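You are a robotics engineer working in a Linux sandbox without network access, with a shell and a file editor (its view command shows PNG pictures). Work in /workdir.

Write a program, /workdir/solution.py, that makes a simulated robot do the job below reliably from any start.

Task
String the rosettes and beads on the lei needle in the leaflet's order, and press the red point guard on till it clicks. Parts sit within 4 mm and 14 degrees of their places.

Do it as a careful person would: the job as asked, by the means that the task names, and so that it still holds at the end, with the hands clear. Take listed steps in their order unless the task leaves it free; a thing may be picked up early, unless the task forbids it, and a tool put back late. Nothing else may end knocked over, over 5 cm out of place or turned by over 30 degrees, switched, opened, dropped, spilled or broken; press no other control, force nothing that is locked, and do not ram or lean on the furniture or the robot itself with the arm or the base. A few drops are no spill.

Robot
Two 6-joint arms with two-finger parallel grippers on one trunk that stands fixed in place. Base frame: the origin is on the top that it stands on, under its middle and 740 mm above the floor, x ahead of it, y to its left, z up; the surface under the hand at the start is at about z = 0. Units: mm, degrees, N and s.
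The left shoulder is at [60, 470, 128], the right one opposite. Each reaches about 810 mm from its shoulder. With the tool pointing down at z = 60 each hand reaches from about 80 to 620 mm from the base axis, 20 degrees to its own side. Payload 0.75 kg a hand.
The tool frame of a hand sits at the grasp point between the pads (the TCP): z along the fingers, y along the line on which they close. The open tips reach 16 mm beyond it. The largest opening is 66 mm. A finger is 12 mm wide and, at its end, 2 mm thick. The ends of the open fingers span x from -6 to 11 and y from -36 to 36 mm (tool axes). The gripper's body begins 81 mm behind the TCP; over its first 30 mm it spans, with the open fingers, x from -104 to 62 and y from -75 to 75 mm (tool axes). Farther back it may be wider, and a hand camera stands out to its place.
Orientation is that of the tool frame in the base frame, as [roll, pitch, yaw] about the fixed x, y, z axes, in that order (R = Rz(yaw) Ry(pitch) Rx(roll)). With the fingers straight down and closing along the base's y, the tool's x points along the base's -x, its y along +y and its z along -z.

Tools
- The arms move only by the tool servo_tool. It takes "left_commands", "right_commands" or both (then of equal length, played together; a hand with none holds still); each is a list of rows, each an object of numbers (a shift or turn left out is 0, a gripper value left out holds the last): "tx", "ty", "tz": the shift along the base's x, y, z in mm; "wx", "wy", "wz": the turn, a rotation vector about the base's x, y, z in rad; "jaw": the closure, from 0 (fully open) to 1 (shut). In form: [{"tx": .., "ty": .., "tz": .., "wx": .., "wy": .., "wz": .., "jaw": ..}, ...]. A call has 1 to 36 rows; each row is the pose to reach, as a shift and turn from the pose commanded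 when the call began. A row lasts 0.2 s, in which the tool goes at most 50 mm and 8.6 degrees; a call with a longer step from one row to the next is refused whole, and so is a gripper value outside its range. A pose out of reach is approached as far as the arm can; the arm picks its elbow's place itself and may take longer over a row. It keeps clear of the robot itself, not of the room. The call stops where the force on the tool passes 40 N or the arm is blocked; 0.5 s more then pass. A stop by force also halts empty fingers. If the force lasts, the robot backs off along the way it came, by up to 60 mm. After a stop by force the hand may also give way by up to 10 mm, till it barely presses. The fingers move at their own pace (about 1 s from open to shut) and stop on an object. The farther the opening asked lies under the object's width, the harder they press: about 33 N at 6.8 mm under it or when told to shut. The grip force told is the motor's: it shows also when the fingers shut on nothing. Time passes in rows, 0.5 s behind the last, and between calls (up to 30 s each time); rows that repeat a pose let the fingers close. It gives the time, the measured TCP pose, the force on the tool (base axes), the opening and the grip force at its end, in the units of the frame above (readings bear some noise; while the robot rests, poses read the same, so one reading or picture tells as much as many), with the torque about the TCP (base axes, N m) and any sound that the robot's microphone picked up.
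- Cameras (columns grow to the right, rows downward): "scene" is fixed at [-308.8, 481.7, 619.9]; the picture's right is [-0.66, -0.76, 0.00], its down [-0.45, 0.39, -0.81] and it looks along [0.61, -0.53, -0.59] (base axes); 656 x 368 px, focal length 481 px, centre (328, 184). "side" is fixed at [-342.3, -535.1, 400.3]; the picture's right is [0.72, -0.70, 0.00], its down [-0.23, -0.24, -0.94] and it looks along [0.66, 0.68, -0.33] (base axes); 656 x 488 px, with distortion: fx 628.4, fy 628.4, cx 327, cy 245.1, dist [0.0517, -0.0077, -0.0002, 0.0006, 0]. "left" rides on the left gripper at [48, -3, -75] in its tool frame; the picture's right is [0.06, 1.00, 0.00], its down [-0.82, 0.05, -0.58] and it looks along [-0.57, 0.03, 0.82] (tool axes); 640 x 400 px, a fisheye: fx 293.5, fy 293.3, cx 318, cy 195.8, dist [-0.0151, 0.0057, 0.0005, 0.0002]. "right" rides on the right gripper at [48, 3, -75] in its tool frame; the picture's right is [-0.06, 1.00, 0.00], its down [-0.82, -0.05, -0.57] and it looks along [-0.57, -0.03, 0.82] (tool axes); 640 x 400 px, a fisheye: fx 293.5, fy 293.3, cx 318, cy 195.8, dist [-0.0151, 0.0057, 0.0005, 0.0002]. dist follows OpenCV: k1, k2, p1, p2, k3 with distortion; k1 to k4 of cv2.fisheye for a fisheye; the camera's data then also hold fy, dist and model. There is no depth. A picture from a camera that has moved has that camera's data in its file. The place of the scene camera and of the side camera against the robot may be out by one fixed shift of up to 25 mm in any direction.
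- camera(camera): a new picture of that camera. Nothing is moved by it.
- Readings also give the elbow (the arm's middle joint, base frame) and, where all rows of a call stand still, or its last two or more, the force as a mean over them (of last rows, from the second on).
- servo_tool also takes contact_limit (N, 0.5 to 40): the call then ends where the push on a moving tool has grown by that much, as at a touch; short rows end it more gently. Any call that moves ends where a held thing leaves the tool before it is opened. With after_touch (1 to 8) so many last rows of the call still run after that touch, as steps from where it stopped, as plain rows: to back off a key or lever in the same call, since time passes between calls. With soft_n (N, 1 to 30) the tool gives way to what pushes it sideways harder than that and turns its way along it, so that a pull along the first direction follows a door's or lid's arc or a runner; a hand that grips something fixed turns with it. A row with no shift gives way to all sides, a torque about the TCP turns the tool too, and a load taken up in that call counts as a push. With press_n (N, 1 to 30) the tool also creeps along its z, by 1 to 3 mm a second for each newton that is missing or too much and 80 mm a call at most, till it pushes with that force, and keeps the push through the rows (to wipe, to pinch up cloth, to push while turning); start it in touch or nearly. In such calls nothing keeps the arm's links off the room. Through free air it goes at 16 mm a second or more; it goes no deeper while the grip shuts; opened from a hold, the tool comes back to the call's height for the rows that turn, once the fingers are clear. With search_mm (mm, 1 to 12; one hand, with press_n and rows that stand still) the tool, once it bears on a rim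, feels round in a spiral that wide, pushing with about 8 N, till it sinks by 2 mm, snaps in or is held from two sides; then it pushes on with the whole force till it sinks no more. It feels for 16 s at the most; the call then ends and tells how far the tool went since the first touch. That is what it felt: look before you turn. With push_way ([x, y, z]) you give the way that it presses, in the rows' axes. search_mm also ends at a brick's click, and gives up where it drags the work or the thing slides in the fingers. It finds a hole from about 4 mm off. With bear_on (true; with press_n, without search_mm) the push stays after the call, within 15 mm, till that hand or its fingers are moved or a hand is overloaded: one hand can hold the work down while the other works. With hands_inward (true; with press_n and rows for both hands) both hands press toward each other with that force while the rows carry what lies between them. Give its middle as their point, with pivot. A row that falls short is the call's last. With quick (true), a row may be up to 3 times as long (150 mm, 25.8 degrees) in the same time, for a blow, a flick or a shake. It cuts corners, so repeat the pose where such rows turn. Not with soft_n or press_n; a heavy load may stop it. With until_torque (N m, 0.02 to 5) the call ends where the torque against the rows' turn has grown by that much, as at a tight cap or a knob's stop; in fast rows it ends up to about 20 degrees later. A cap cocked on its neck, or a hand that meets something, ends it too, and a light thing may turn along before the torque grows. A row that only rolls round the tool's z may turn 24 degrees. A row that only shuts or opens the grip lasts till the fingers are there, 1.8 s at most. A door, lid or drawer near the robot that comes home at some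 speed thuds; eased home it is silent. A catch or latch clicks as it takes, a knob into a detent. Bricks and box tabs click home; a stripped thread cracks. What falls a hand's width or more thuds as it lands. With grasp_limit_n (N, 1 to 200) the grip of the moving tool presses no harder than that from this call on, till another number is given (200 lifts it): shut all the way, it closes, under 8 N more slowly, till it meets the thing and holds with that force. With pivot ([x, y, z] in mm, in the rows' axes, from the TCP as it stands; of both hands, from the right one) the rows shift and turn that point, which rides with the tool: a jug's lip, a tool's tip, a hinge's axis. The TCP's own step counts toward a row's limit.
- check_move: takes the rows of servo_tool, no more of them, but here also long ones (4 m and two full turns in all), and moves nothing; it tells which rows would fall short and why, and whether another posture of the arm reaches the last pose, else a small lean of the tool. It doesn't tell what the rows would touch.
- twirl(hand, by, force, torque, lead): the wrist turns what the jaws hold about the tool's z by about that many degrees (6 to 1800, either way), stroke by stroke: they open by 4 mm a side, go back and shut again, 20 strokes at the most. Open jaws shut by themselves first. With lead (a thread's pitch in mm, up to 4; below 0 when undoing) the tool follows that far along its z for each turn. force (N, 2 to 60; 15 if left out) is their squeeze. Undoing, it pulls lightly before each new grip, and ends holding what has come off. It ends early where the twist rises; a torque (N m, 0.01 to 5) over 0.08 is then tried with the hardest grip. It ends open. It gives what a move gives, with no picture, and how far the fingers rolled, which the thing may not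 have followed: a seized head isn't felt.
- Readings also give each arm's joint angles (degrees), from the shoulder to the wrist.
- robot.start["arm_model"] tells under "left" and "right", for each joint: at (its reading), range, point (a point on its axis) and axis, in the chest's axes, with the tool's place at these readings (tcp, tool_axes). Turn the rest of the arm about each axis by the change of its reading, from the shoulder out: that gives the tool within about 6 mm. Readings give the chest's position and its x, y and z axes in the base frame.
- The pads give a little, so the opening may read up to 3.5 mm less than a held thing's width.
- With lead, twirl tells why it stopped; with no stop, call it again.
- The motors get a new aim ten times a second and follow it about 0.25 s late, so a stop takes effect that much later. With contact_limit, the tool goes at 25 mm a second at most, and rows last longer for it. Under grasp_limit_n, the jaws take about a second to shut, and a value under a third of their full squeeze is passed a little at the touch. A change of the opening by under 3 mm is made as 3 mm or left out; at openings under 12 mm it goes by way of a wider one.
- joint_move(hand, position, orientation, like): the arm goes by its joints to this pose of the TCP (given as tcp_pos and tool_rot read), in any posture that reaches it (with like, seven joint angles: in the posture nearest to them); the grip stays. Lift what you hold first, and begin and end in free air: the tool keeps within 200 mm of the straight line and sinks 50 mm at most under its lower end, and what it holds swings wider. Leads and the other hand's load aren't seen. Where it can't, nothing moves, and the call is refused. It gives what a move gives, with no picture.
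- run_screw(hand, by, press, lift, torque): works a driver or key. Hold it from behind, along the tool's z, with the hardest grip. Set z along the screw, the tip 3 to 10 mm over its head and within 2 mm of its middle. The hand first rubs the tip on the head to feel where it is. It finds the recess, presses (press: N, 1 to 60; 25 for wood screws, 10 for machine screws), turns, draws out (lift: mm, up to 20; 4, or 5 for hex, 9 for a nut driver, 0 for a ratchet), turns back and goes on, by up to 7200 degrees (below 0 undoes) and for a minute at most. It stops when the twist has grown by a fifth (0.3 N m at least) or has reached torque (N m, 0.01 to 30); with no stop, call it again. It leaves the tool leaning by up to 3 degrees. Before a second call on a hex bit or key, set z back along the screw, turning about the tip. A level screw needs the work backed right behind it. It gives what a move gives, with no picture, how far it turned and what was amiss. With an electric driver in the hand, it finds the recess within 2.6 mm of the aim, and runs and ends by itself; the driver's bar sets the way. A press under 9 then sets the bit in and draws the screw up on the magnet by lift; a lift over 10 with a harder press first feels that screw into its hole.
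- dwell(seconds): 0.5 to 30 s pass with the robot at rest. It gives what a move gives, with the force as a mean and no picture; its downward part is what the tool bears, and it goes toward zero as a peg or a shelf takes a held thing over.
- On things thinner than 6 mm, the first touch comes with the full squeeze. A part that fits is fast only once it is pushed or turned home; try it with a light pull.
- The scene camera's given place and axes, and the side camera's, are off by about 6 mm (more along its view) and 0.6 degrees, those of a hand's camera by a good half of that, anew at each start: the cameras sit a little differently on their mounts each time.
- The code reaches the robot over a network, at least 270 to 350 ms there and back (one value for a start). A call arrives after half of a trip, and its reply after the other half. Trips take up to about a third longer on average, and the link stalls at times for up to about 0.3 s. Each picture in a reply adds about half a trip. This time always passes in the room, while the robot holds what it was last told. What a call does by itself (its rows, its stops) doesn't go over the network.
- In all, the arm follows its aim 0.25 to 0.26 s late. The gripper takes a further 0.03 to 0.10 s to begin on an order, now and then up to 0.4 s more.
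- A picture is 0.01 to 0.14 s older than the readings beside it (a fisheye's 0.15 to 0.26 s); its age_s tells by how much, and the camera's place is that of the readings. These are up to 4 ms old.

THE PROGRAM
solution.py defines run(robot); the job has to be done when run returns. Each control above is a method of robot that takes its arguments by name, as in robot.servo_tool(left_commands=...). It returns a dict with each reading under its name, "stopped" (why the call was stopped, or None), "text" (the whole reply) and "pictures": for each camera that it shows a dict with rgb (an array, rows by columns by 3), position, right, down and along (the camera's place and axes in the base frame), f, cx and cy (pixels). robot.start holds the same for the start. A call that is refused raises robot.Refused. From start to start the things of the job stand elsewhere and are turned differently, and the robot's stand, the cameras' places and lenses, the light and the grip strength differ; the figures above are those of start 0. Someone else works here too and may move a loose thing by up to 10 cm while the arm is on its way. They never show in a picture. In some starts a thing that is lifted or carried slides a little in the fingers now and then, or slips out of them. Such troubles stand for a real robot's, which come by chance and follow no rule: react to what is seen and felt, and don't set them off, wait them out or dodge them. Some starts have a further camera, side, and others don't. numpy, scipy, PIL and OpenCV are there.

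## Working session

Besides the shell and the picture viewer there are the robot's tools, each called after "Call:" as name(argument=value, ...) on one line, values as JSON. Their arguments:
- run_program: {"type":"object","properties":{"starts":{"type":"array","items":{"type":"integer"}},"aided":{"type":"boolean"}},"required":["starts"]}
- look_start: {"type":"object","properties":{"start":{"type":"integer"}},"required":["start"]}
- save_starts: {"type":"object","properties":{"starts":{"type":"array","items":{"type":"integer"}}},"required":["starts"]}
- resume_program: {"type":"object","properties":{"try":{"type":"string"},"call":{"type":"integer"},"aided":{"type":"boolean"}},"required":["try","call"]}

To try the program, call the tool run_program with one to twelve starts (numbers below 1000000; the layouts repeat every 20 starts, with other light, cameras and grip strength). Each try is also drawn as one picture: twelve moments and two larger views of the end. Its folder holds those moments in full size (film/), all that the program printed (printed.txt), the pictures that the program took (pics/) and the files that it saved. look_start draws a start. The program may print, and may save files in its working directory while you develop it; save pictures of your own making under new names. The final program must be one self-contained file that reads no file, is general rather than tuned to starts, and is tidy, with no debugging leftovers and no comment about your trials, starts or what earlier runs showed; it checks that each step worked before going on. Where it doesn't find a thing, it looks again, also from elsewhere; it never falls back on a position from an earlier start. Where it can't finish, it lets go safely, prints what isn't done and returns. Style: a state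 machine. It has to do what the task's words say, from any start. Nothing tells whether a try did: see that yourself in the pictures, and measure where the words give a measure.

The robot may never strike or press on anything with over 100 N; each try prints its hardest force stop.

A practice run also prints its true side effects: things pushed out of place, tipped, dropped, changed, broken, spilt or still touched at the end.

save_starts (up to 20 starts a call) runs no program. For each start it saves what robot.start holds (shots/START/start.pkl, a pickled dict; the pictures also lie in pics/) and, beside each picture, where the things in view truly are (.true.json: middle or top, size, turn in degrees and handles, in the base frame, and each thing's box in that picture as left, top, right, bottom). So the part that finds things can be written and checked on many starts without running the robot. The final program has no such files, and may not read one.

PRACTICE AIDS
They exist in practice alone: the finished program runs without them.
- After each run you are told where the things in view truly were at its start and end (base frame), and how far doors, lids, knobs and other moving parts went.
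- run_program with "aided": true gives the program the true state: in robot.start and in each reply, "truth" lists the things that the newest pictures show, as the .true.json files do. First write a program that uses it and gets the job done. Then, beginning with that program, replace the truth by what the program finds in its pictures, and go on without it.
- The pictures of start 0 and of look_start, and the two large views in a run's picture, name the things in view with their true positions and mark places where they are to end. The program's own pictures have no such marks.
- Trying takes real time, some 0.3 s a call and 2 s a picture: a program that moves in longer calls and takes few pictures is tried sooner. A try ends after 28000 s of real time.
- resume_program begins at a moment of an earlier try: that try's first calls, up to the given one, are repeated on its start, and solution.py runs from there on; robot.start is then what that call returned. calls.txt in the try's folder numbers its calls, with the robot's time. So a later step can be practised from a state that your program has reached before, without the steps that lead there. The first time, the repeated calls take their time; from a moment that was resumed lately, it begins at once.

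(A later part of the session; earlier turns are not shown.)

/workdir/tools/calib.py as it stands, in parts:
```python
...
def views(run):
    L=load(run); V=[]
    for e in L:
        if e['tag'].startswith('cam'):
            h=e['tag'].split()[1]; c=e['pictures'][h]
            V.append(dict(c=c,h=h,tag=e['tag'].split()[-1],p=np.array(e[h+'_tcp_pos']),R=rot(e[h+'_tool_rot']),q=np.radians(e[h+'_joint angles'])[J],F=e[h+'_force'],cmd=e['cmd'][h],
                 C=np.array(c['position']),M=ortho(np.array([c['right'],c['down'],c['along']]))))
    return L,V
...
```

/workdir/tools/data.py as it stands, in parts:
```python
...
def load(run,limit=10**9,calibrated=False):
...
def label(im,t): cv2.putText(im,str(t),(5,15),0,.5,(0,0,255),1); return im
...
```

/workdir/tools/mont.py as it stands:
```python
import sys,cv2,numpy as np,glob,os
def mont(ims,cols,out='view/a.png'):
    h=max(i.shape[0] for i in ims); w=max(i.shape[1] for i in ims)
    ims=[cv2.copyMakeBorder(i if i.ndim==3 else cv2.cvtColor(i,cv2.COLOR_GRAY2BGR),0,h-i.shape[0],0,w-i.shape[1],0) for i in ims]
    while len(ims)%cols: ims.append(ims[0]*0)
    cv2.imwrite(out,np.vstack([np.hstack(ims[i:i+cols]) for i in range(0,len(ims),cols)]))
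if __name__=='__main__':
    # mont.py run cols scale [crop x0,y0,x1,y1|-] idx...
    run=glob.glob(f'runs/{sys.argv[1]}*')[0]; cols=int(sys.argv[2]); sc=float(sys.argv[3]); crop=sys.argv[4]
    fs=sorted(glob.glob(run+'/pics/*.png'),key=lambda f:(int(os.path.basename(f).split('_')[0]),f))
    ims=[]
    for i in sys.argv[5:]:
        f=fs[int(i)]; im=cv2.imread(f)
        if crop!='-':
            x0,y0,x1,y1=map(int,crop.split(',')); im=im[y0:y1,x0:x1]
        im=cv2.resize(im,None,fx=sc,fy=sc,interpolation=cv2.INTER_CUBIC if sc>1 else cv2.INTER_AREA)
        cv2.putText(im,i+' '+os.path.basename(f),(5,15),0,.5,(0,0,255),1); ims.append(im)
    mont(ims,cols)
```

```bash
cd /workdir && cat runs/019_start0/out.txt | cut -c1-200; python3 - <<'E'
import sys; sys.path.insert(0,'tools')
from data import *
S=np.load('runs/019_start0/steps.npy'); S=S-S[0]
im=np.full((560,1500,3),255,np.uint8)
for k in range(3):
    for col,c in ((k,(0,0,0)),(k+3,(0,0,255))):
        cv2.polylines(im,[np.c_[np.arange(len(S))*9+10,(100+k*170-S[:,col]*7-(40 if k==2 else -30))].astype(np.int32)],False,c)
for j in range(6):
    for col,c in ((j+6,(0,0,0)),(j+12,(0,0,255))):
        cv2.polylines(im,[np.c_[np.arange(len(S))*9+760,(50+j*90-S[:,col]*22)].astype(np.int32)],False,c)
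V=[]
with open('runs/019_start0/views.pkl','rb') as f:
    for i in range(8): r=pickle.load(f); V.append(label(cv2.imdecode(r['pic']['rgb'],1)[60:260,232:419,::-1].copy(),r['width']))
cv2.imwrite('view/a.png',np.vstack([im[:,:1496],np.hstack(V)]))
E
```

```text
open w 62.9 sq 0.1 [180.0, 335.0, 21.0] -90.0 0 [48.0, 48.0, 8.0]
52 w 51.9 sq 0.1 [180.0, 335.0, 21.0] -90.0 0 [48.0, 48.0, 8.0]
48 w 47.8 sq 0.0 [180.0, 335.0, 21.0] -90.0 0 [48.0, 48.0, 8.0]
    call 6 heard None stopped stopped in row 4 (left hand): the held thing left the tool; the commanded pose is now the measured one w 44.5 F [ 0.6 -0.2  0.7] at [172.2 328.9  29.7]
the left arm did not get through its move (stopped in row 4 (left hand): the held thing left the tool; the commanded pose is now the measured one)
45 w 44.5 sq 1.0 [180.0, 335.0, 21.0] -90.0 0 [48.0, 48.0, 8.0]
    call 8 heard None stopped stopped in row 4 (left hand): the held thing left the tool; the commanded pose is now the measured one w 41.9 F [-0.4 -0.6 -0.7] at [171.9 328.9  29.7]
the left arm did not get through its move (stopped in row 4 (left hand): the held thing left the tool; the commanded pose is now the measured one)
42 w 41.9 sq 1.1 [180.0, 335.0, 21.0] -90.0 0 [48.0, 48.0, 8.0]
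    call 10 heard None stopped stopped in row 4 (left hand): the held thing left the tool; the commanded pose is now the measured one w 38.6 F [-0.6  0.2 -0.2] at [171.9 329.   29.7]
the left arm did not get through its move (stopped in row 4 (left hand): the held thing left the tool; the commanded pose is now the measured one)
39 w 38.6 sq 2.1 [180.0, 335.0, 21.0] -90.0 0 [48.0, 48.0, 8.0]
    call 12 heard None stopped stopped in row 4 (left hand): the held thing left the tool; the commanded pose is now the measured one w 33.3 F [ 0.3 -0.7  0.1] at [171.9 328.9  29.7]
the left arm did not get through its move (stopped in row 4 (left hand): the held thing left the tool; the commanded pose is now the measured one)
36 w 33.3 sq 1.7 [180.0, 335.0, 21.0] -91.0 0 [48.0, 48.0, 8.0]
60 w 60.5 sq 0.1 [180.0, 335.0, 21.0] -91.0 0 [48.0, 48.0, 8.0]
```

View /workdir/view/a.png

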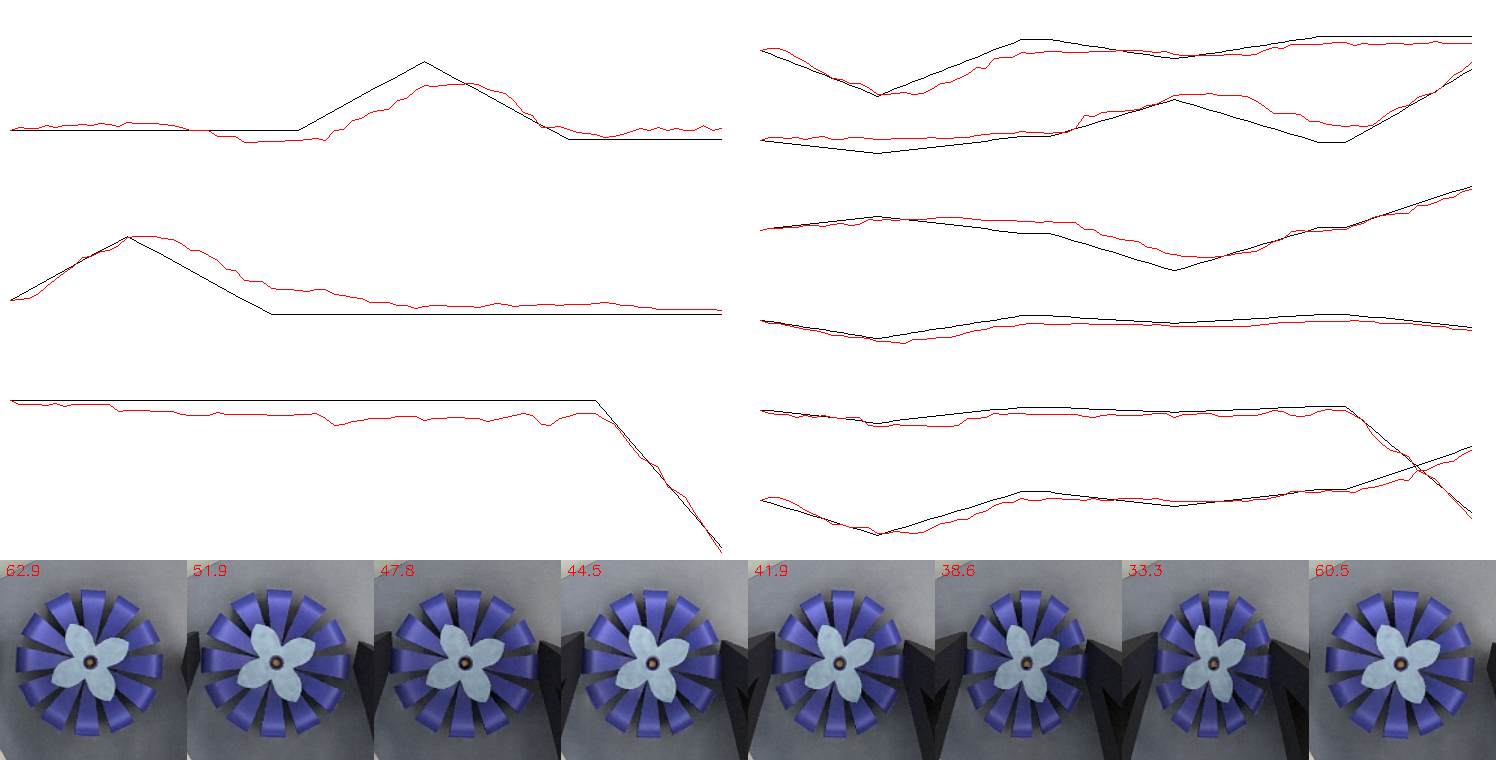

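```bash
cd /workdir && grep -n -A5 "rosette grip" runs/009_start0/out.txt runs/010_start0/out.txt | cut -c1-200 | head -30; grep -n "rosette" runs/010_start0/solution.py runs/009_start0/solution.py | cut -c1-220; python3 tools/mont.py 010 8 1 232,60,419,260 29 30 31 32 33 37 38 45
```

```text
runs/009_start0/out.txt:25:blue rosette grip 33.1 9.4 [ 0.  -0.2  2.7]
runs/009_start0/out.txt-26-{'name': 'blue rosette', 'centre': [270.0, 175.0, 21.0], 'size': [48.0, 48.0, 8.0], 'yaw': -91.0, 'tilt': 0, 'foot_top_z': [17.0, 25.0]}
runs/009_start0/out.txt-27-g [1.37 0.   7.82]
runs/009_start0/out.txt-28-   creep 9 [-0.5  -0.42  1.89]
runs/009_start0/out.txt-29-{'name': 'blue rosette', 'centre': [215.0, 50.0, 206.0], 'size': [48.0, 48.0, 8.0], 'yaw': -94.0, 'tilt': 1, 'foot_top_z': [201.0, 211.0]}
runs/009_start0/out.txt-30-0 [0.62 0.62 8.78] [ 0.7 -2.7  0.8]
--
runs/009_start0/out.txt:136:pink rosette grip 46.5 14.0 [-0.6  2.  -0.4]
runs/009_start0/out.txt-137-{'name': 'pink rosette', 'centre': [180.0, 175.0, 22.0], 'size': [48.0, 48.0, 8.0], 'yaw': -92.0, 'tilt': 0, 'foot_top_z': [18.0, 26.0]}
runs/009_start0/out.txt-138-g [-2.91  0.    9.3 ]
runs/009_start0/out.txt-139-  !! None {'hardest press of base, trunk or arm so far': '32 N', 'stops so far': '5, the hardest at 46 N'}
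runs/009_start0/out.txt-140-  !! None {'hardest press of base, trunk or arm so far': '32 N', 'stops so far': '5, the hardest at 46 N'}
runs/009_start0/out.txt-141-  !! None {'hardest press of base, trunk or arm so far': '32 N', 'stops so far': '5, the hardest at 46 N'}
--
runs/010_start0/out.txt:93:blue rosette grip 37.4 24.1 [-0.2  0.5  0.2]
runs/010_start0/out.txt-94-{'name': 'blue rosette', 'centre': [269.0, 175.0, 22.0], 'size': [48.0, 48.0, 8.0], 'yaw': -92.0, 'tilt': 0, 'foot_top_z': [17.0, 26.0]}
runs/010_start0/out.txt-95-  w 46.5 13.1
runs/010_start0/out.txt-96-  w 46.5 13.7
runs/010_start0/out.txt-97-  w 46.5 13.5
runs/010_start0/out.txt-98-  w 46.5 13.7
runs/010_start0/solution.py:8:    for name,c,g,w,half,force in (('green bead',[313,82,16],[-1,0,12.6],18,7,200),('blue rosette',[270,175,21],[0,0,9],48,4,12)):
runs/009_start0/solution.py:22:    for name,c,g,w,dx in (('green bead',[313,82,16],[-1,0,12.6],18,0),('blue rosette',[270,175,21],[0,0,9],48,1.5),('purple bead',[137,-42,16],[-1,0,12.6],18,2.2),('pink rosette',[180,175,2
```

View /workdir/view/a.png

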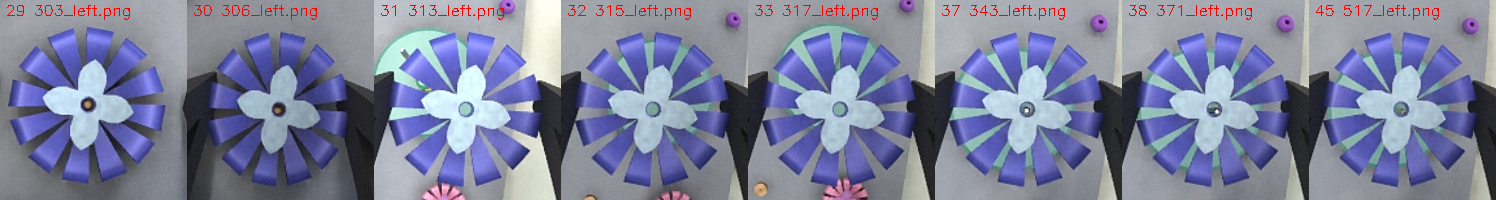

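```bash
cd /workdir && ls && wc -l src/*.py dev/*.py tools/*.py && cat src/a_geom.py src/b_view.py
```

```text
dev
pics
runs
shots
solution.py
src
start0
tools
view
   183 src/a_geom.py
   148 src/b_view.py
    84 src/c_room.py
   159 src/d_arm.py
   148 src/e_survey.py
   177 src/f_parts.py
    84 src/g_plan.py
   458 src/h_job.py
    21 dev/exp1.py
    64 dev/gather.py
    79 dev/rec.py
    22 dev/survey.py
     6 tools/build.py
    38 tools/calfit.py
    11 tools/calfit2.py
    51 tools/calib.py
    26 tools/data.py
    58 tools/dev_arm.py
    47 tools/lib.py
    18 tools/mont.py
    40 tools/probe2.py
    37 tools/probe_base.py
  1441 tools/sol.py
    10 tools/summ.py
    24 tools/truepose.py
  3434 total
from dataclasses import dataclass, replace

import cv2
import numpy as np
from scipy import ndimage, optimize
from scipy.spatial.transform import Rotation

UP = np.array([0.0, 0.0, 1.0])
HANDS = ("left", "right")
WIDEST = 66.0
BOARD_TOP = 9.0
LEAFLET_WIDTH, LEAFLET_TOP = 420.0, 270.0


@dataclass(frozen=True)
class Kind:
    """A sort of thing: a body of revolution and its colour (hue in degrees, least strength)."""
    name: str
    form: str
    radius: float
    half: float
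    hue: float = None
    strength: float = 0.0


BLACK = Kind("black bead", "bead", 13.5, 11.0)
PURPLE = Kind("purple bead", "bead", 9.0, 7.0, 279, 0.2)
GREEN = Kind("green bead", "bead", 9.0, 7.0, 155, 0.2)
BLUE = Kind("blue rosette", "rosette", 24.0, 4.0, 236, 0.26)
PINK = Kind("pink rosette", "rosette", 24.0, 4.0, 316, 0.15)
WHITE = Kind("white rosette", "rosette", 24.0, 4.0)
GUARD = Kind("point guard", "guard", 7.0, 10.5, 354, 0.35)
STAND = Kind("needle stand", "disc", 55.0, 9.0, 176, 0.12)
KINDS = (BLACK, PURPLE, GREEN, BLUE, PINK, WHITE, GUARD, STAND)
LEAFLET_ORDER = (BLACK, BLUE, PURPLE, PINK, GREEN, WHITE, BLACK, PINK, PURPLE, WHITE, GREEN, BLUE, GUARD)


# ----------------------------------------------------------------------------- geometry

def norm(v):
    return np.linalg.norm(v, axis=-1)


def unit(v):
    v = np.asarray(v, float)
    return v / np.maximum(norm(v), 1e-12)[..., None]


def turn(vector):
    """Rotation matrices of rotation vectors."""
    v = np.asarray(vector, float)
    angle = np.maximum(norm(v), 1e-12)[..., None, None]
    k = np.cross(np.eye(3), v[..., None, :]) / angle
    return np.eye(3) + np.sin(angle) * k + (1 - np.cos(angle)) * k @ k


def turn_vector(matrix):
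    return Rotation.from_matrix(matrix).as_rotvec()


def squared_up(matrix):
    u, _, v = np.linalg.svd(np.asarray(matrix, float))
    return u @ v


def apply(matrix, vector):
    return np.einsum("...ij,...j->...i", matrix, vector)


def angle_between(a, b):
    return np.degrees(np.arccos(np.clip(np.sum(unit(a) * unit(b), -1), -1, 1)))


def turn_about(axis, a, b):
    """The angle about the axis that brings direction a round to direction b."""
    a, b = np.cross(axis, a), np.cross(axis, b)
    return np.arctan2(np.cross(a, b) @ axis, a @ b)


def swing(a, b):
    """The shortest rotation that takes direction a to direction b."""
    return turn(unit(np.cross(a, b)) * np.radians(angle_between(a, b)))


def across(axis):
    """Two unit vectors at right angles to the axis and to each other."""
    a = unit(np.cross(axis, [1.0, 0, 0] if abs(unit(axis)[0]) < 0.8 else [0, 1.0, 0]))
    return a, np.cross(unit(axis), a)


def wrapped(degrees):
    return (degrees + 180) % 360 - 180


def flat(heading):
    return np.array([np.cos(np.radians(heading)), np.sin(np.radians(heading)), 0.0])


def bearing(vector):
    return np.degrees(np.arctan2(vector[1], vector[0]))


def attitude(heading, lean):
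    """Tool axes with level jaws: the camera side faces the heading, and the fingers lean towards it."""
    lean = np.radians(lean)
    z = flat(heading) * np.sin(lean) - UP * np.cos(lean)
    x = flat(heading) * np.cos(lean) + UP * np.sin(lean)
    return np.column_stack([x, np.cross(z, x), z])


class Chain:
    """Kinematics of one arm, built from the robot's own arm model."""

    def __init__(self, start, hand):
        model = start["arm_model"][hand]
        live = [i for i, (low, high) in enumerate(model["range"]) if high > low]
        chest, axes = np.array(start["chest position"]), squared_up(start["chest axes"])
        self.live = live
        self.limits = np.radians(model["range"])[live]
        self.zero = np.radians(model["at"])[live]
        self.points = np.array(model["point"])[live] @ axes + chest
        self.axes = unit(np.array(model["axis"])[live] @ axes)
        self.tcp = np.array(model["tcp"]) @ axes + chest
        self.tool = squared_up(np.array(model["tool_axes"]) @ axes).T
        self.shoulder = self.points[1]
        self.hand_length = norm(self.tcp - self.points[4])
        self.span = norm(self.points[2] - self.points[1]) + norm(self.points[4] - self.points[2])

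    def links(self, q):
        """TCP, tool axes, and each joint's point and axis, for one or many sets of joint angles."""
        q = np.asarray(q, float)
        rot = np.broadcast_to(np.eye(3), q.shape[:-1] + (3, 3))
        shift = np.zeros(q.shape[:-1] + (3,))
        points, axes = [], []
        for i in range(6):
            axes.append(rot @ self.axes[i])
            points.append(rot @ self.points[i] + shift)
            step = turn(axes[-1] * (q[..., i, None] - self.zero[i]))
            rot, shift = step @ rot, apply(step, shift - points[-1]) + points[-1]
        return rot @ self.tcp + shift, rot @ self.tool, np.stack(points, -2), np.stack(axes, -2)

    def pose(self, q):
        return self.links(q)[:2]

    def follow(self, p, rot, q):
        """The joint angles next to q that give this pose, or None."""
        q = np.array(q, float)
        for _ in range(30):
            here, now, points, axes = self.links(q)
            miss = np.r_[p - here, 100 * turn_vector(rot @ now.T)]
            if norm(miss) < 0.005:
                return q
            jac = np.hstack([np.cross(axes, here - points), 100 * axes]).T
            step = np.linalg.solve(jac.T @ jac + np.eye(6), jac.T @ miss)
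            q += step * min(1.0, 0.35 / np.abs(step).max())
        return None

    def allows(self, q):
        """Whether the joints keep off their limits, off full stretch and off the wrist's dead point."""
        if q is None:
            return False
        inside = np.all((q > self.limits[:, 0] + np.radians(5)) & (q < self.limits[:, 1] - np.radians(5)))
        stretch = norm(self.links(q)[2][4] - self.shoulder) / self.span
        return bool(inside and 0.3 < stretch < 0.975 and abs(q[3]) < np.radians(115) and q[4] > np.radians(16))

    def solve(self, p, rot):
        """Joint angles for a pose with the elbow up and the wrist unflipped, or None if out of reach."""
        wrist = p - rot[:, 2] * self.hand_length - self.shoulder
        if not 0.3 < norm(wrist) / self.span < 0.975:
            return None
        q = np.radians([0.0, 0.0, 90.0, 0.0, 70.0, 0.0])
        swung = bearing(wrist) - bearing(self.points[4] - self.shoulder)
        q[0] = self.zero[0] + np.radians(wrapped(swung)) * np.sign(self.axes[0, 2])
        seed = self.pose(q)[1]
        q = self.follow(wrist + self.shoulder + seed[:, 2] * self.hand_length, seed, q)
        if q is None:
            return None
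        q[3:] = 0, np.pi / 2, 0
        for joint, column in ((3, 2), (4, 2), (5, 0)):
            _, now, _, axes = self.links(q)
            q[joint] += turn_about(axes[joint], now[:, column], rot[:, column])
        q = self.follow(p, rot, np.radians(wrapped(np.degrees(q))))
        return q if self.allows(q) else None


# ----------------------------------------------------------------------------- pictures

class View:
    """A hand camera's picture, with the joint readings and the opening at which it was taken."""

    def __init__(self, arm, picture):
        self.arm, self.q, self.width = arm, arm.q.copy(), arm.width
        self.rgb = np.asarray(picture["rgb"], np.uint8)
        self.focal = np.array([picture["f"], picture["fy"]])
        self.middle = np.array([picture["cx"], picture["cy"]])
        self.dist = np.r_[picture["dist"][3::-1], 1.0]
        self.errors = self.camera = None

    def eye(self):
        """The camera's place and axes in the base frame, by the arm's present calibration."""
        if self.errors is not self.arm.errors:
            self.errors, self.camera = self.arm.errors, self.arm.eye(self.q)
        return self.camera

    def pixels(self, local):
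        """Where points given in the camera's axes show in the picture."""
        side = np.maximum(norm(local[..., :2]), 1e-9)
        angle = np.arctan2(side, local[..., 2])
        return self.middle + self.focal * local[..., :2] * (angle * np.polyval(self.dist, angle ** 2) / side)[..., None]

    def project(self, points):
        place, axes = self.eye()
        return self.pixels((np.asarray(points, float) - place) @ axes)

    def rays(self, pixels):
        """Directions in the base frame along which the camera sees these pixels."""
        plane = (np.asarray(pixels, float) - self.middle) / self.focal
        spread = angle = np.maximum(norm(plane), 1e-9)
        for _ in range(5):
            angle = spread / np.polyval(self.dist, angle ** 2)
        local = np.concatenate([plane * (np.sin(angle) / spread)[..., None], np.cos(angle)[..., None]], -1)
        return local @ self.eye()[1].T

    def on_level(self, pixels, height):
        """The points at this height that the pixels show."""
        place, rays = self.eye()[0], self.rays(pixels)
        return place + rays * ((height - place[2]) / np.minimum(rays[..., 2], -1e-3))[..., None]

    def colours(self, pixels):
        """The white-balanced colours at these pixels."""
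        at = np.asarray(pixels, np.float32)
        found = cv2.remap(self.rgb.astype(np.float32), at.reshape(len(at), -1, 2), None, cv2.INTER_LINEAR)
        return found.reshape(at.shape[:-1] + (3,)) / self.arm.white

    def level(self):
        """The usual brightness of the lit surroundings."""
        bright = self.rgb[::4, ::4].max(-1)
        return float(np.median(bright[bright > 0.55 * np.percentile(bright, 85)]))

    def hidden(self):
        """Where the fingers, other large dark things or the lens's rim hide the table."""
        dark = (cv2.blur(self.rgb, (3, 3)).max(-1) < 0.47 * self.level()).astype(np.uint8)
        _, labels, stats, _ = cv2.connectedComponentsWithStats(dark)
        edge = np.unique(np.r_[labels[-1], labels[:, 0], labels[:, -1]])
        mask = np.isin(labels, edge[(edge > 0) & (stats[edge, cv2.CC_STAT_AREA] > 1500)]).astype(np.uint8)
        mask[[0, -1]] = mask[:, [0, -1]] = 1
        return cv2.dilate(mask, np.ones((3, 3)))


def neutral(pictures):
    """The colour cast that the pictures have in common."""
    rgb = np.concatenate([np.asarray(p, float)[::4, ::4].reshape(-1, 3) for p in pictures])
    logs = np.log(rgb[(rgb.min(1) > 80) & (rgb.max(1) < 245)])
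    return np.exp(np.median(logs - logs.mean(1, keepdims=True), 0)).astype(np.float32)


def tint(rgb):
    """Colour without brightness, as a complex number: its angle is the hue, its size the strength."""
    r, g, b = np.moveaxis(np.log(rgb + 12), -1, 0)
    return (2 * r - g - b) / 3 + 1j * (g - b) / np.sqrt(3)


def coloured(shade, kind):
    """Which tints are those of this kind of thing."""
    turned = shade * np.exp(-1j * np.radians(kind.hue))
    return (turned.real > kind.strength) & (np.abs(turned.imag) < 0.36 * turned.real)


@dataclass
class Sighting:
    """A thing seen in one picture."""
    kind: Kind
    view: View
    pixel: np.ndarray

    def place(self):
        return self.view.on_level(self.pixel, usual_height(self.kind))


def usual_height(kind):
    return 21.0 if kind.form == "rosette" else BOARD_TOP + min(kind.half, kind.radius) - 2 * (kind is not STAND)


def disc(radius):
    return cv2.getStructuringElement(cv2.MORPH_ELLIPSE, (2 * radius + 1,) * 2)


def sightings(view, kinds=KINDS, height=18.0, step=1.25):
    """All that looks like one of the kinds, sought in a map of the table drawn from the picture."""
    eye = view.eye()[0]
    reach = np.arange(-1.45, 1.45, step / (eye[2] - height)) * (eye[2] - height)
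    xs, ys = (reach[(low < eye[i] + reach) & (eye[i] + reach < high)] + eye[i]
              for i, (low, high) in enumerate(((-150, 700), (-680, 680))))
    grid = np.stack([*np.meshgrid(xs, ys, indexing="ij"), np.full((len(xs), len(ys)), height)], -1)
    pixels = view.project(grid).astype(np.float32)
    hidden = cv2.remap(view.hidden(), pixels, None, cv2.INTER_NEAREST, borderValue=1) > 0
    hidden[[0, -1]] = hidden[:, [0, -1]] = True
    rgb = cv2.GaussianBlur(view.colours(pixels), (0, 0), 0.7)
    shade, bright = tint(rgb), np.clip(rgb.max(-1), 1, 255)
    ground = cv2.medianBlur(bright.astype(np.uint8), 2 * int(38 / step) + 1) + 1.0
    found = []
    for kind in kinds:
        if kind is BLACK:
            mask = (bright < 0.58 * ground) & (np.abs(shade) < 0.2)
        elif kind is WHITE:
            mask = (np.abs(np.log(bright / ground)) > 0.17) & (np.abs(shade) < 0.12)
        else:
            mask = coloured(shade, kind)
        mask = cv2.morphologyEx((mask & ~hidden).astype(np.uint8), cv2.MORPH_CLOSE, disc(3 if kind.form == "rosette" else 1))
        mask = cv2.morphologyEx(ndimage.binary_fill_holes(mask).astype(np.uint8), cv2.MORPH_OPEN, disc(int(kind.radius / 3 / step) + 1))
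        for contour in cv2.findContours(mask, cv2.RETR_EXTERNAL, cv2.CHAIN_APPROX_NONE)[0]:
            hull = cv2.convexHull(contour)
            moments = cv2.moments(hull)
            if moments["m00"] < 20:
                continue
            column, row = moments["m10"] / moments["m00"], moments["m01"] / moments["m00"]
            place = np.array([xs[0] + row * step, ys[0] + column * step, height])
            slant = 1 / unit(eye - place)[2]
            stretch = slant if kind.form in ("bead", "guard") else 1 + 0.3 * (slant - 1)
            size = (np.sqrt(moments["m00"] / np.pi / stretch) + 0.5) * step / (8.2 if kind is GUARD else kind.radius)
            low, high = np.linalg.eigvalsh([[moments["mu20"], moments["mu11"]], [moments["mu11"], moments["mu02"]]])
            inside = cv2.fillConvexPoly(np.zeros_like(mask), hull, 1)
            rim = cv2.dilate(inside, disc(3)) > cv2.dilate(inside, disc(1))
            plausible = (0.72 < size < 1.25 and cv2.contourArea(contour) > 0.85 * moments["m00"]
                         and np.sqrt(high / low) < stretch * (1.8 if kind is GUARD else 1.3)
                         and hidden[rim].mean() < 0.04 and np.mean(np.abs(shade[rim]) < 0.19) > 0.6)
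            if kind is WHITE:
                plausible = plausible and bright[inside > 0].mean() > 0.75 * ground[inside > 0].mean()
            if plausible:
                found.append(Sighting(kind, view, view.project(place)))
    return found
```

```bash
cd /workdir && cat src/c_room.py src/d_arm.py
```

```text
# ----------------------------------------------------------------------------- keeping clear

TRAVEL_HEIGHT = 285.0
FINGER_BALLS = np.array([(1, 12, 6.5), (2, 1, 9), (5, -14, 12), (9, -34, 18), (14, -60, 25)], float)  # out, z, radius
BODY_BALLS = np.array([(0, y, -100, 28) for y in (-52, -18, 18, 52)]
                      + [(-78, 0, -105, 33), (-42, 0, -115, 25), (50, 0, -82, 18),
                         (0, 0, -135, 36), (0, 0, -170, 38), (0, 0, -205, 44)], float)
FINGERS = slice(0, 2 * len(FINGER_BALLS))
BODY = slice(2 * len(FINGER_BALLS), None)


def arm_balls(chain, q, opening):
    """Centres and radii of balls that wrap the fingers, the hand and the arm at these joint angles."""
    p, rot, points, _ = chain.links(q)
    fingers = [(0, side * (opening / 2 + out), z, radius) for side in (-1, 1) for out, z, radius in FINGER_BALLS]
    hand = np.vstack([fingers, BODY_BALLS])
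    shoulder, elbow, wrist = (points[..., i, None, :] for i in (1, 2, 4))
    steps = np.linspace(0.15, 1, 7)[:, None]
    centres = [p[..., None, :] + hand[:, :3] @ np.swapaxes(rot, -1, -2),
               wrist + (elbow - wrist) * steps, shoulder + (elbow - shoulder) * steps[2:]]
    return np.concatenate(centres, -2), np.r_[hand[:, 3], 48, 44, 34, 32, 32, 38, 45, [40] * 5]


def outside(solid, points):
    """How far points lie outside a solid that is given by its planes (outward normal, offset)."""
    return norm(np.maximum(points @ solid[:, :3].T - solid[:, 3], 0))


class Room:
    """What an arm has to keep clear of: upright posts, balls, solids bounded by planes, and the table."""

    def __init__(self, arm, other, posts, solids):
        trunk = [(-0.3 * max(z - 90, 0), 0, z, 28) for z in range(110, 600, 30)]
        bases = [(0, 0, 50, 110)] + [(arm.chain.shoulder[0], side * arm.chain.shoulder[1], *size)
                                     for side in (-1, 1) for size in ((112, 25), (70, 160))]
        self.arm, self.solids, self.balls = arm, solids, np.array(trunk, float)
        if other is not None:
            centres, radii = arm_balls(other.chain, other.joints(), other.width)
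            self.balls = np.vstack([trunk, np.c_[centres, radii + 10]])
        self.posts = np.array(bases + list(posts), float)

    def gaps(self, q, opening):
        """The free space round each of the arm's balls."""
        centres, radii = arm_balls(self.arm.chain, q, opening)
        sideways = norm(centres[..., None, :2] - self.posts[:, :2]) - self.posts[:, 2]
        above = centres[..., None, 2] - self.posts[:, 3]
        gaps = np.hypot(np.maximum(sideways, 0), np.maximum(above, 0)).min(-1)
        gaps = np.minimum(gaps, (norm(centres[..., None, :] - self.balls[:, :3]) - self.balls[:, 3]).min(-1))
        for solid in self.solids:
            gaps = np.minimum(gaps, outside(solid, centres))
        gaps[..., BODY] = np.minimum(gaps[..., BODY], centres[..., BODY, 2] - BOARD_TOP)
        return (gaps - radii)[..., :-5]

    def rise(self, q, top):
        """Joint angles along the way straight up from q to this height, or as far as the arm reaches."""
        chain, path = self.arm.chain, [q]
        p, rot = chain.pose(q)
        for z in np.linspace(p[2], max(top, p[2]), int(np.ceil(max(top - p[2], 0) / 15)) + 1)[1:]:
            higher = chain.follow(np.r_[p[:2], z], rot, path[-1])
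            if not chain.allows(higher):
                break
            path.append(higher)

    def route(self, goal, opening, load=0.0):
        """Legs of joint angles that lead to the goal: up, across and down again."""
        chain, start = self.arm.chain, self.arm.joints()
        hub = chain.solve(np.r_[chain.shoulder[:2] + 300 * flat(-45 * self.arm.side)[:2], 320], attitude(135 * self.arm.side, 0))
        for top, by_hub in ((0, 0), (110, 0), (TRAVEL_HEIGHT, 0), (TRAVEL_HEIGHT + 45, 0), (TRAVEL_HEIGHT, 1), (0, 1)):
            up, down = self.rise(start, top), self.rise(goal, top)[::-1]
            stops = [up[-1]] + [np.r_[hub[:5], (start[5] + goal[5]) / 2]] * by_hub + [down[0]]
            level = np.vstack([np.linspace(a, b, int(np.degrees(np.abs(b - a).max()) / 1.5) + 2)
                               for a, b in zip(stops, stops[1:])])
            tips = chain.pose(level)[0]
            gaps = self.gaps(level, opening)
            gaps[:, FINGERS] -= load
            wanted = np.minimum(18.0, np.minimum(*(gaps[end] - 3 + 0.15 * norm(tips - tips[end])[:, None] for end in (0, -1))))
            short = norm(tips - tips[0]).max() < 110 and np.degrees(np.abs(goal - start).max()) < 30
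            high = top >= TRAVEL_HEIGHT or gaps.min() >= 18 and tips[:, 2].min() > 85
            if np.all(gaps >= wanted) and (short or high) and self.gaps(down, opening).min() > -3:
                return [leg for leg in (up, level, down) if len(leg) > 1]
        return None


# ----------------------------------------------------------------------------- arms

class Trouble(Exception):
    """A step did not come out as it should."""


class Arm:
    """One arm: its readings, its calibration and the ways it moves. Poses are true ones unless named as read."""

    def __init__(self, robot, hand):
        self.robot, self.hand = robot, hand
        self.side = 1 if hand == "left" else -1
        self.chain = Chain(robot.start, hand)
        self.errors = np.zeros(17)  # joint offsets (6), sag (5), shift (3) and turn (3) of the camera's mount
        self.clicks = 0
        self.white = neutral([robot.start["pictures"][hand]["rgb"]])
        self.note(robot.start)
        self.aim = p, rot = self.chain.pose(self.q)
        picture = robot.start["pictures"][hand]
        self.mount = (rot.T @ (np.array(picture["position"]) - p),
                      rot.T @ squared_up(np.transpose([picture[k] for k in ("right", "down", "along")])))

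    def note(self, reply):
        """Take over the readings of a reply."""
        def reading(name):
            return np.array(reply[f"{self.hand}_{name}"], float)

        rot = Rotation.from_euler("xyz", reading("tool_rot"), degrees=True).as_matrix()
        coarse = np.radians(reading("joint angles"))[self.chain.live]
        fine = self.chain.follow(reading("tcp_pos"), rot, coarse)
        self.q = coarse if fine is None else fine
        self.force, self.width, self.squeeze = reading("force"), float(reading("grip_width")), float(reading("gripper_force"))
        self.clicks += any(word in str(reply.get("heard")) for word in ("snap", "click"))

    def holds(self):
        return self.squeeze > 4 and self.width > 8

    def bend(self, q, errors=None):
        """How far the true joint angles lie from their readings."""
        errors = self.errors if errors is None else errors
        p, rot, points, axes = self.chain.links(q)
        levers = np.cross(axes, (p - 110 * rot[..., 2])[..., None, :] - points)[..., 2] / 300
        return np.radians(errors[:6] + np.r_[0, errors[6:11]] * levers)

    def joints(self):
        return self.q + self.bend(self.q)

    def pose(self):
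        return self.chain.pose(self.joints())

    def camera_in_tool(self, errors=None):
        errors = self.errors if errors is None else errors
        return self.mount[0] + errors[11:14], turn(np.radians(errors[14:17])) @ self.mount[1]

    def eye(self, q, errors=None):
        p, rot = self.chain.pose(q + self.bend(q, errors))
        place, axes = self.camera_in_tool(errors)
        return p + rot @ place, rot @ axes

    def look(self):
        return View(self, self.robot.camera(camera=self.hand)["pictures"][self.hand])

    def play(self, poses, opening=None, **options):
        """Run through poses as read; a stop or a pose out of reach raises Trouble."""
        rows = []
        for p, rot in poses:
            step = np.r_[p - self.aim[0], turn_vector(rot @ self.aim[1].T)]
            rows.append(dict(zip(("tx", "ty", "tz", "wx", "wy", "wz"), map(float, step))))
            if opening is not None:
                rows[-1]["jaw"] = float(np.clip(1 - opening / WIDEST, 0, 1))
        try:
            reply = self.robot.servo_tool(**{self.hand + "_commands": rows}, **options)
        except self.robot.Refused as refusal:
            raise Trouble(f"a move was refused ({refusal})")
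        self.note(reply)
        self.aim = poses[-1]
        if reply["stopped"] or "out of reach" in reply["text"]:
            self.aim = self.chain.pose(self.q)
            raise Trouble(f"the {self.hand} arm did not get through its move ({reply['stopped'] or 'out of reach'})")

    def travel(self, legs, opening=None, pace=30.0):
        """Follow legs of true joint angles, resting a moment at the end of each."""
        poses = [self.aim]
        for leg in legs:
            for p, rot in zip(*self.chain.pose(leg - self.bend(leg))):
                poses += [(p, rot)]
            poses += [poses[-1]]
        poses = paced(poses, pace) + [poses[-1]]
        for first in range(0, len(poses), 36):
            self.play(poses[first:first + 36], opening)

    def nudge(self, shift, spin=(0, 0, 0)):
        p, rot = self.aim
        rows = int(norm(shift) / 10) + 1
        self.play([(p + np.multiply(shift, k / rows), turn(np.multiply(spin, k / rows)) @ rot) for k in range(1, rows + 1)])

    def set_opening(self, opening):
        self.play([self.aim] * 6, opening)

    def lag(self):
        """How far the hand stays above its aim."""
        return self.chain.pose(self.q)[0][2] - self.aim[0][2]

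    def lift(self, height):
        """Raise the hand straight up by about this much, whatever its aim trails by."""
        top = self.pose()[0][2] + height
        for _ in range(4):
            if self.pose()[0][2] < top - 4:
                self.nudge(UP * (top - self.pose()[0][2] + max(self.lag(), 0) + 3))

    def lower(self, point, goal, rot, gate, tolerance, push=None):
        """Steer a point of the hand down onto the goal, passing the gate's height only when in line.

        Ends where the hand is held up or, with a push (N), at that force or a click. Gives the height still missing."""
        outward = unit((goal - self.chain.shoulder) * [1, 1, 0])
        ways = np.array([outward, np.cross(UP, outward)])
        gains, before, free, waits, drop, clicks = np.full(2, 0.7), None, None, 0, 0.0, self.clicks
        for _ in range(90):
            p, now = self.pose()
            here = p + now @ point
            aside, short, clear = ways @ (goal - here), here[2] - goal[2], here[2] - gate
            if before is not None:
                stuck = (aside * (ways @ (goal - before)) > 0.75 * (ways @ (goal - before)) ** 2) & (np.abs(aside) > 0.3)
                gains = np.where(stuck & (np.abs(aside) < 2), np.minimum(gains * 1.5, 2.2), 0.7)
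                if free is None or clear > 0 and before[2] - here[2] > 0.6 * drop > 0:
                    free = self.lag(), self.force[2]
            pressed, trailing = (self.force[2] - free[1], self.lag() - free[0]) if free and clear < 1 else (0, 0)
            held_up = trailing > 6 or trailing > 3 and pressed > 5
            if short < 0.5 or (held_up if push is None else pressed > push or self.clicks > clicks):
                return max(short, 0.0)
            if push is not None and pressed > 5 and norm(aside) > 2.5:
                break
            drop = min(np.clip(0.45 * clear, 1.5, 8) if clear > -5 else 2.5, max(short, 1.0))
            if 0 < clear < 2.5 and norm(aside) > tolerance and waits < 10:
                drop, waits = 0.0, waits + 1
            before, twist = here, turn_vector(rot @ now.T)
            self.nudge((gains * aside) @ ways - drop * UP, 0.6 * twist * (clear > 12 and norm(twist) > 0.02))
        raise Trouble(f"the {self.hand} hand could not be steered down")


def paced(poses, pace):
    """Rows along a string of poses, none longer than the pace or than a small turn; repeated poses stay."""
    rows, last = [], poses[0]
    for i in range(1, len(poses)):
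        here, after = poses[i], poses[min(i + 1, len(poses) - 1)]
        if here is not after and here is not poses[i - 1] and stride(last, after, pace) <= 1:
            continue
        count = max(1, int(np.ceil(stride(last, here, pace))))
        spin = turn_vector(here[1] @ last[1].T)
        rows += [(last[0] + (here[0] - last[0]) * k / count, turn(spin * k / count) @ last[1])
                 for k in range(1, count + 1)]
        last = here
    return rows


def stride(a, b, pace):
    return max(norm(b[0] - a[0]) / pace, np.degrees(norm(turn_vector(b[1] @ a[1].T))) / 7)
```

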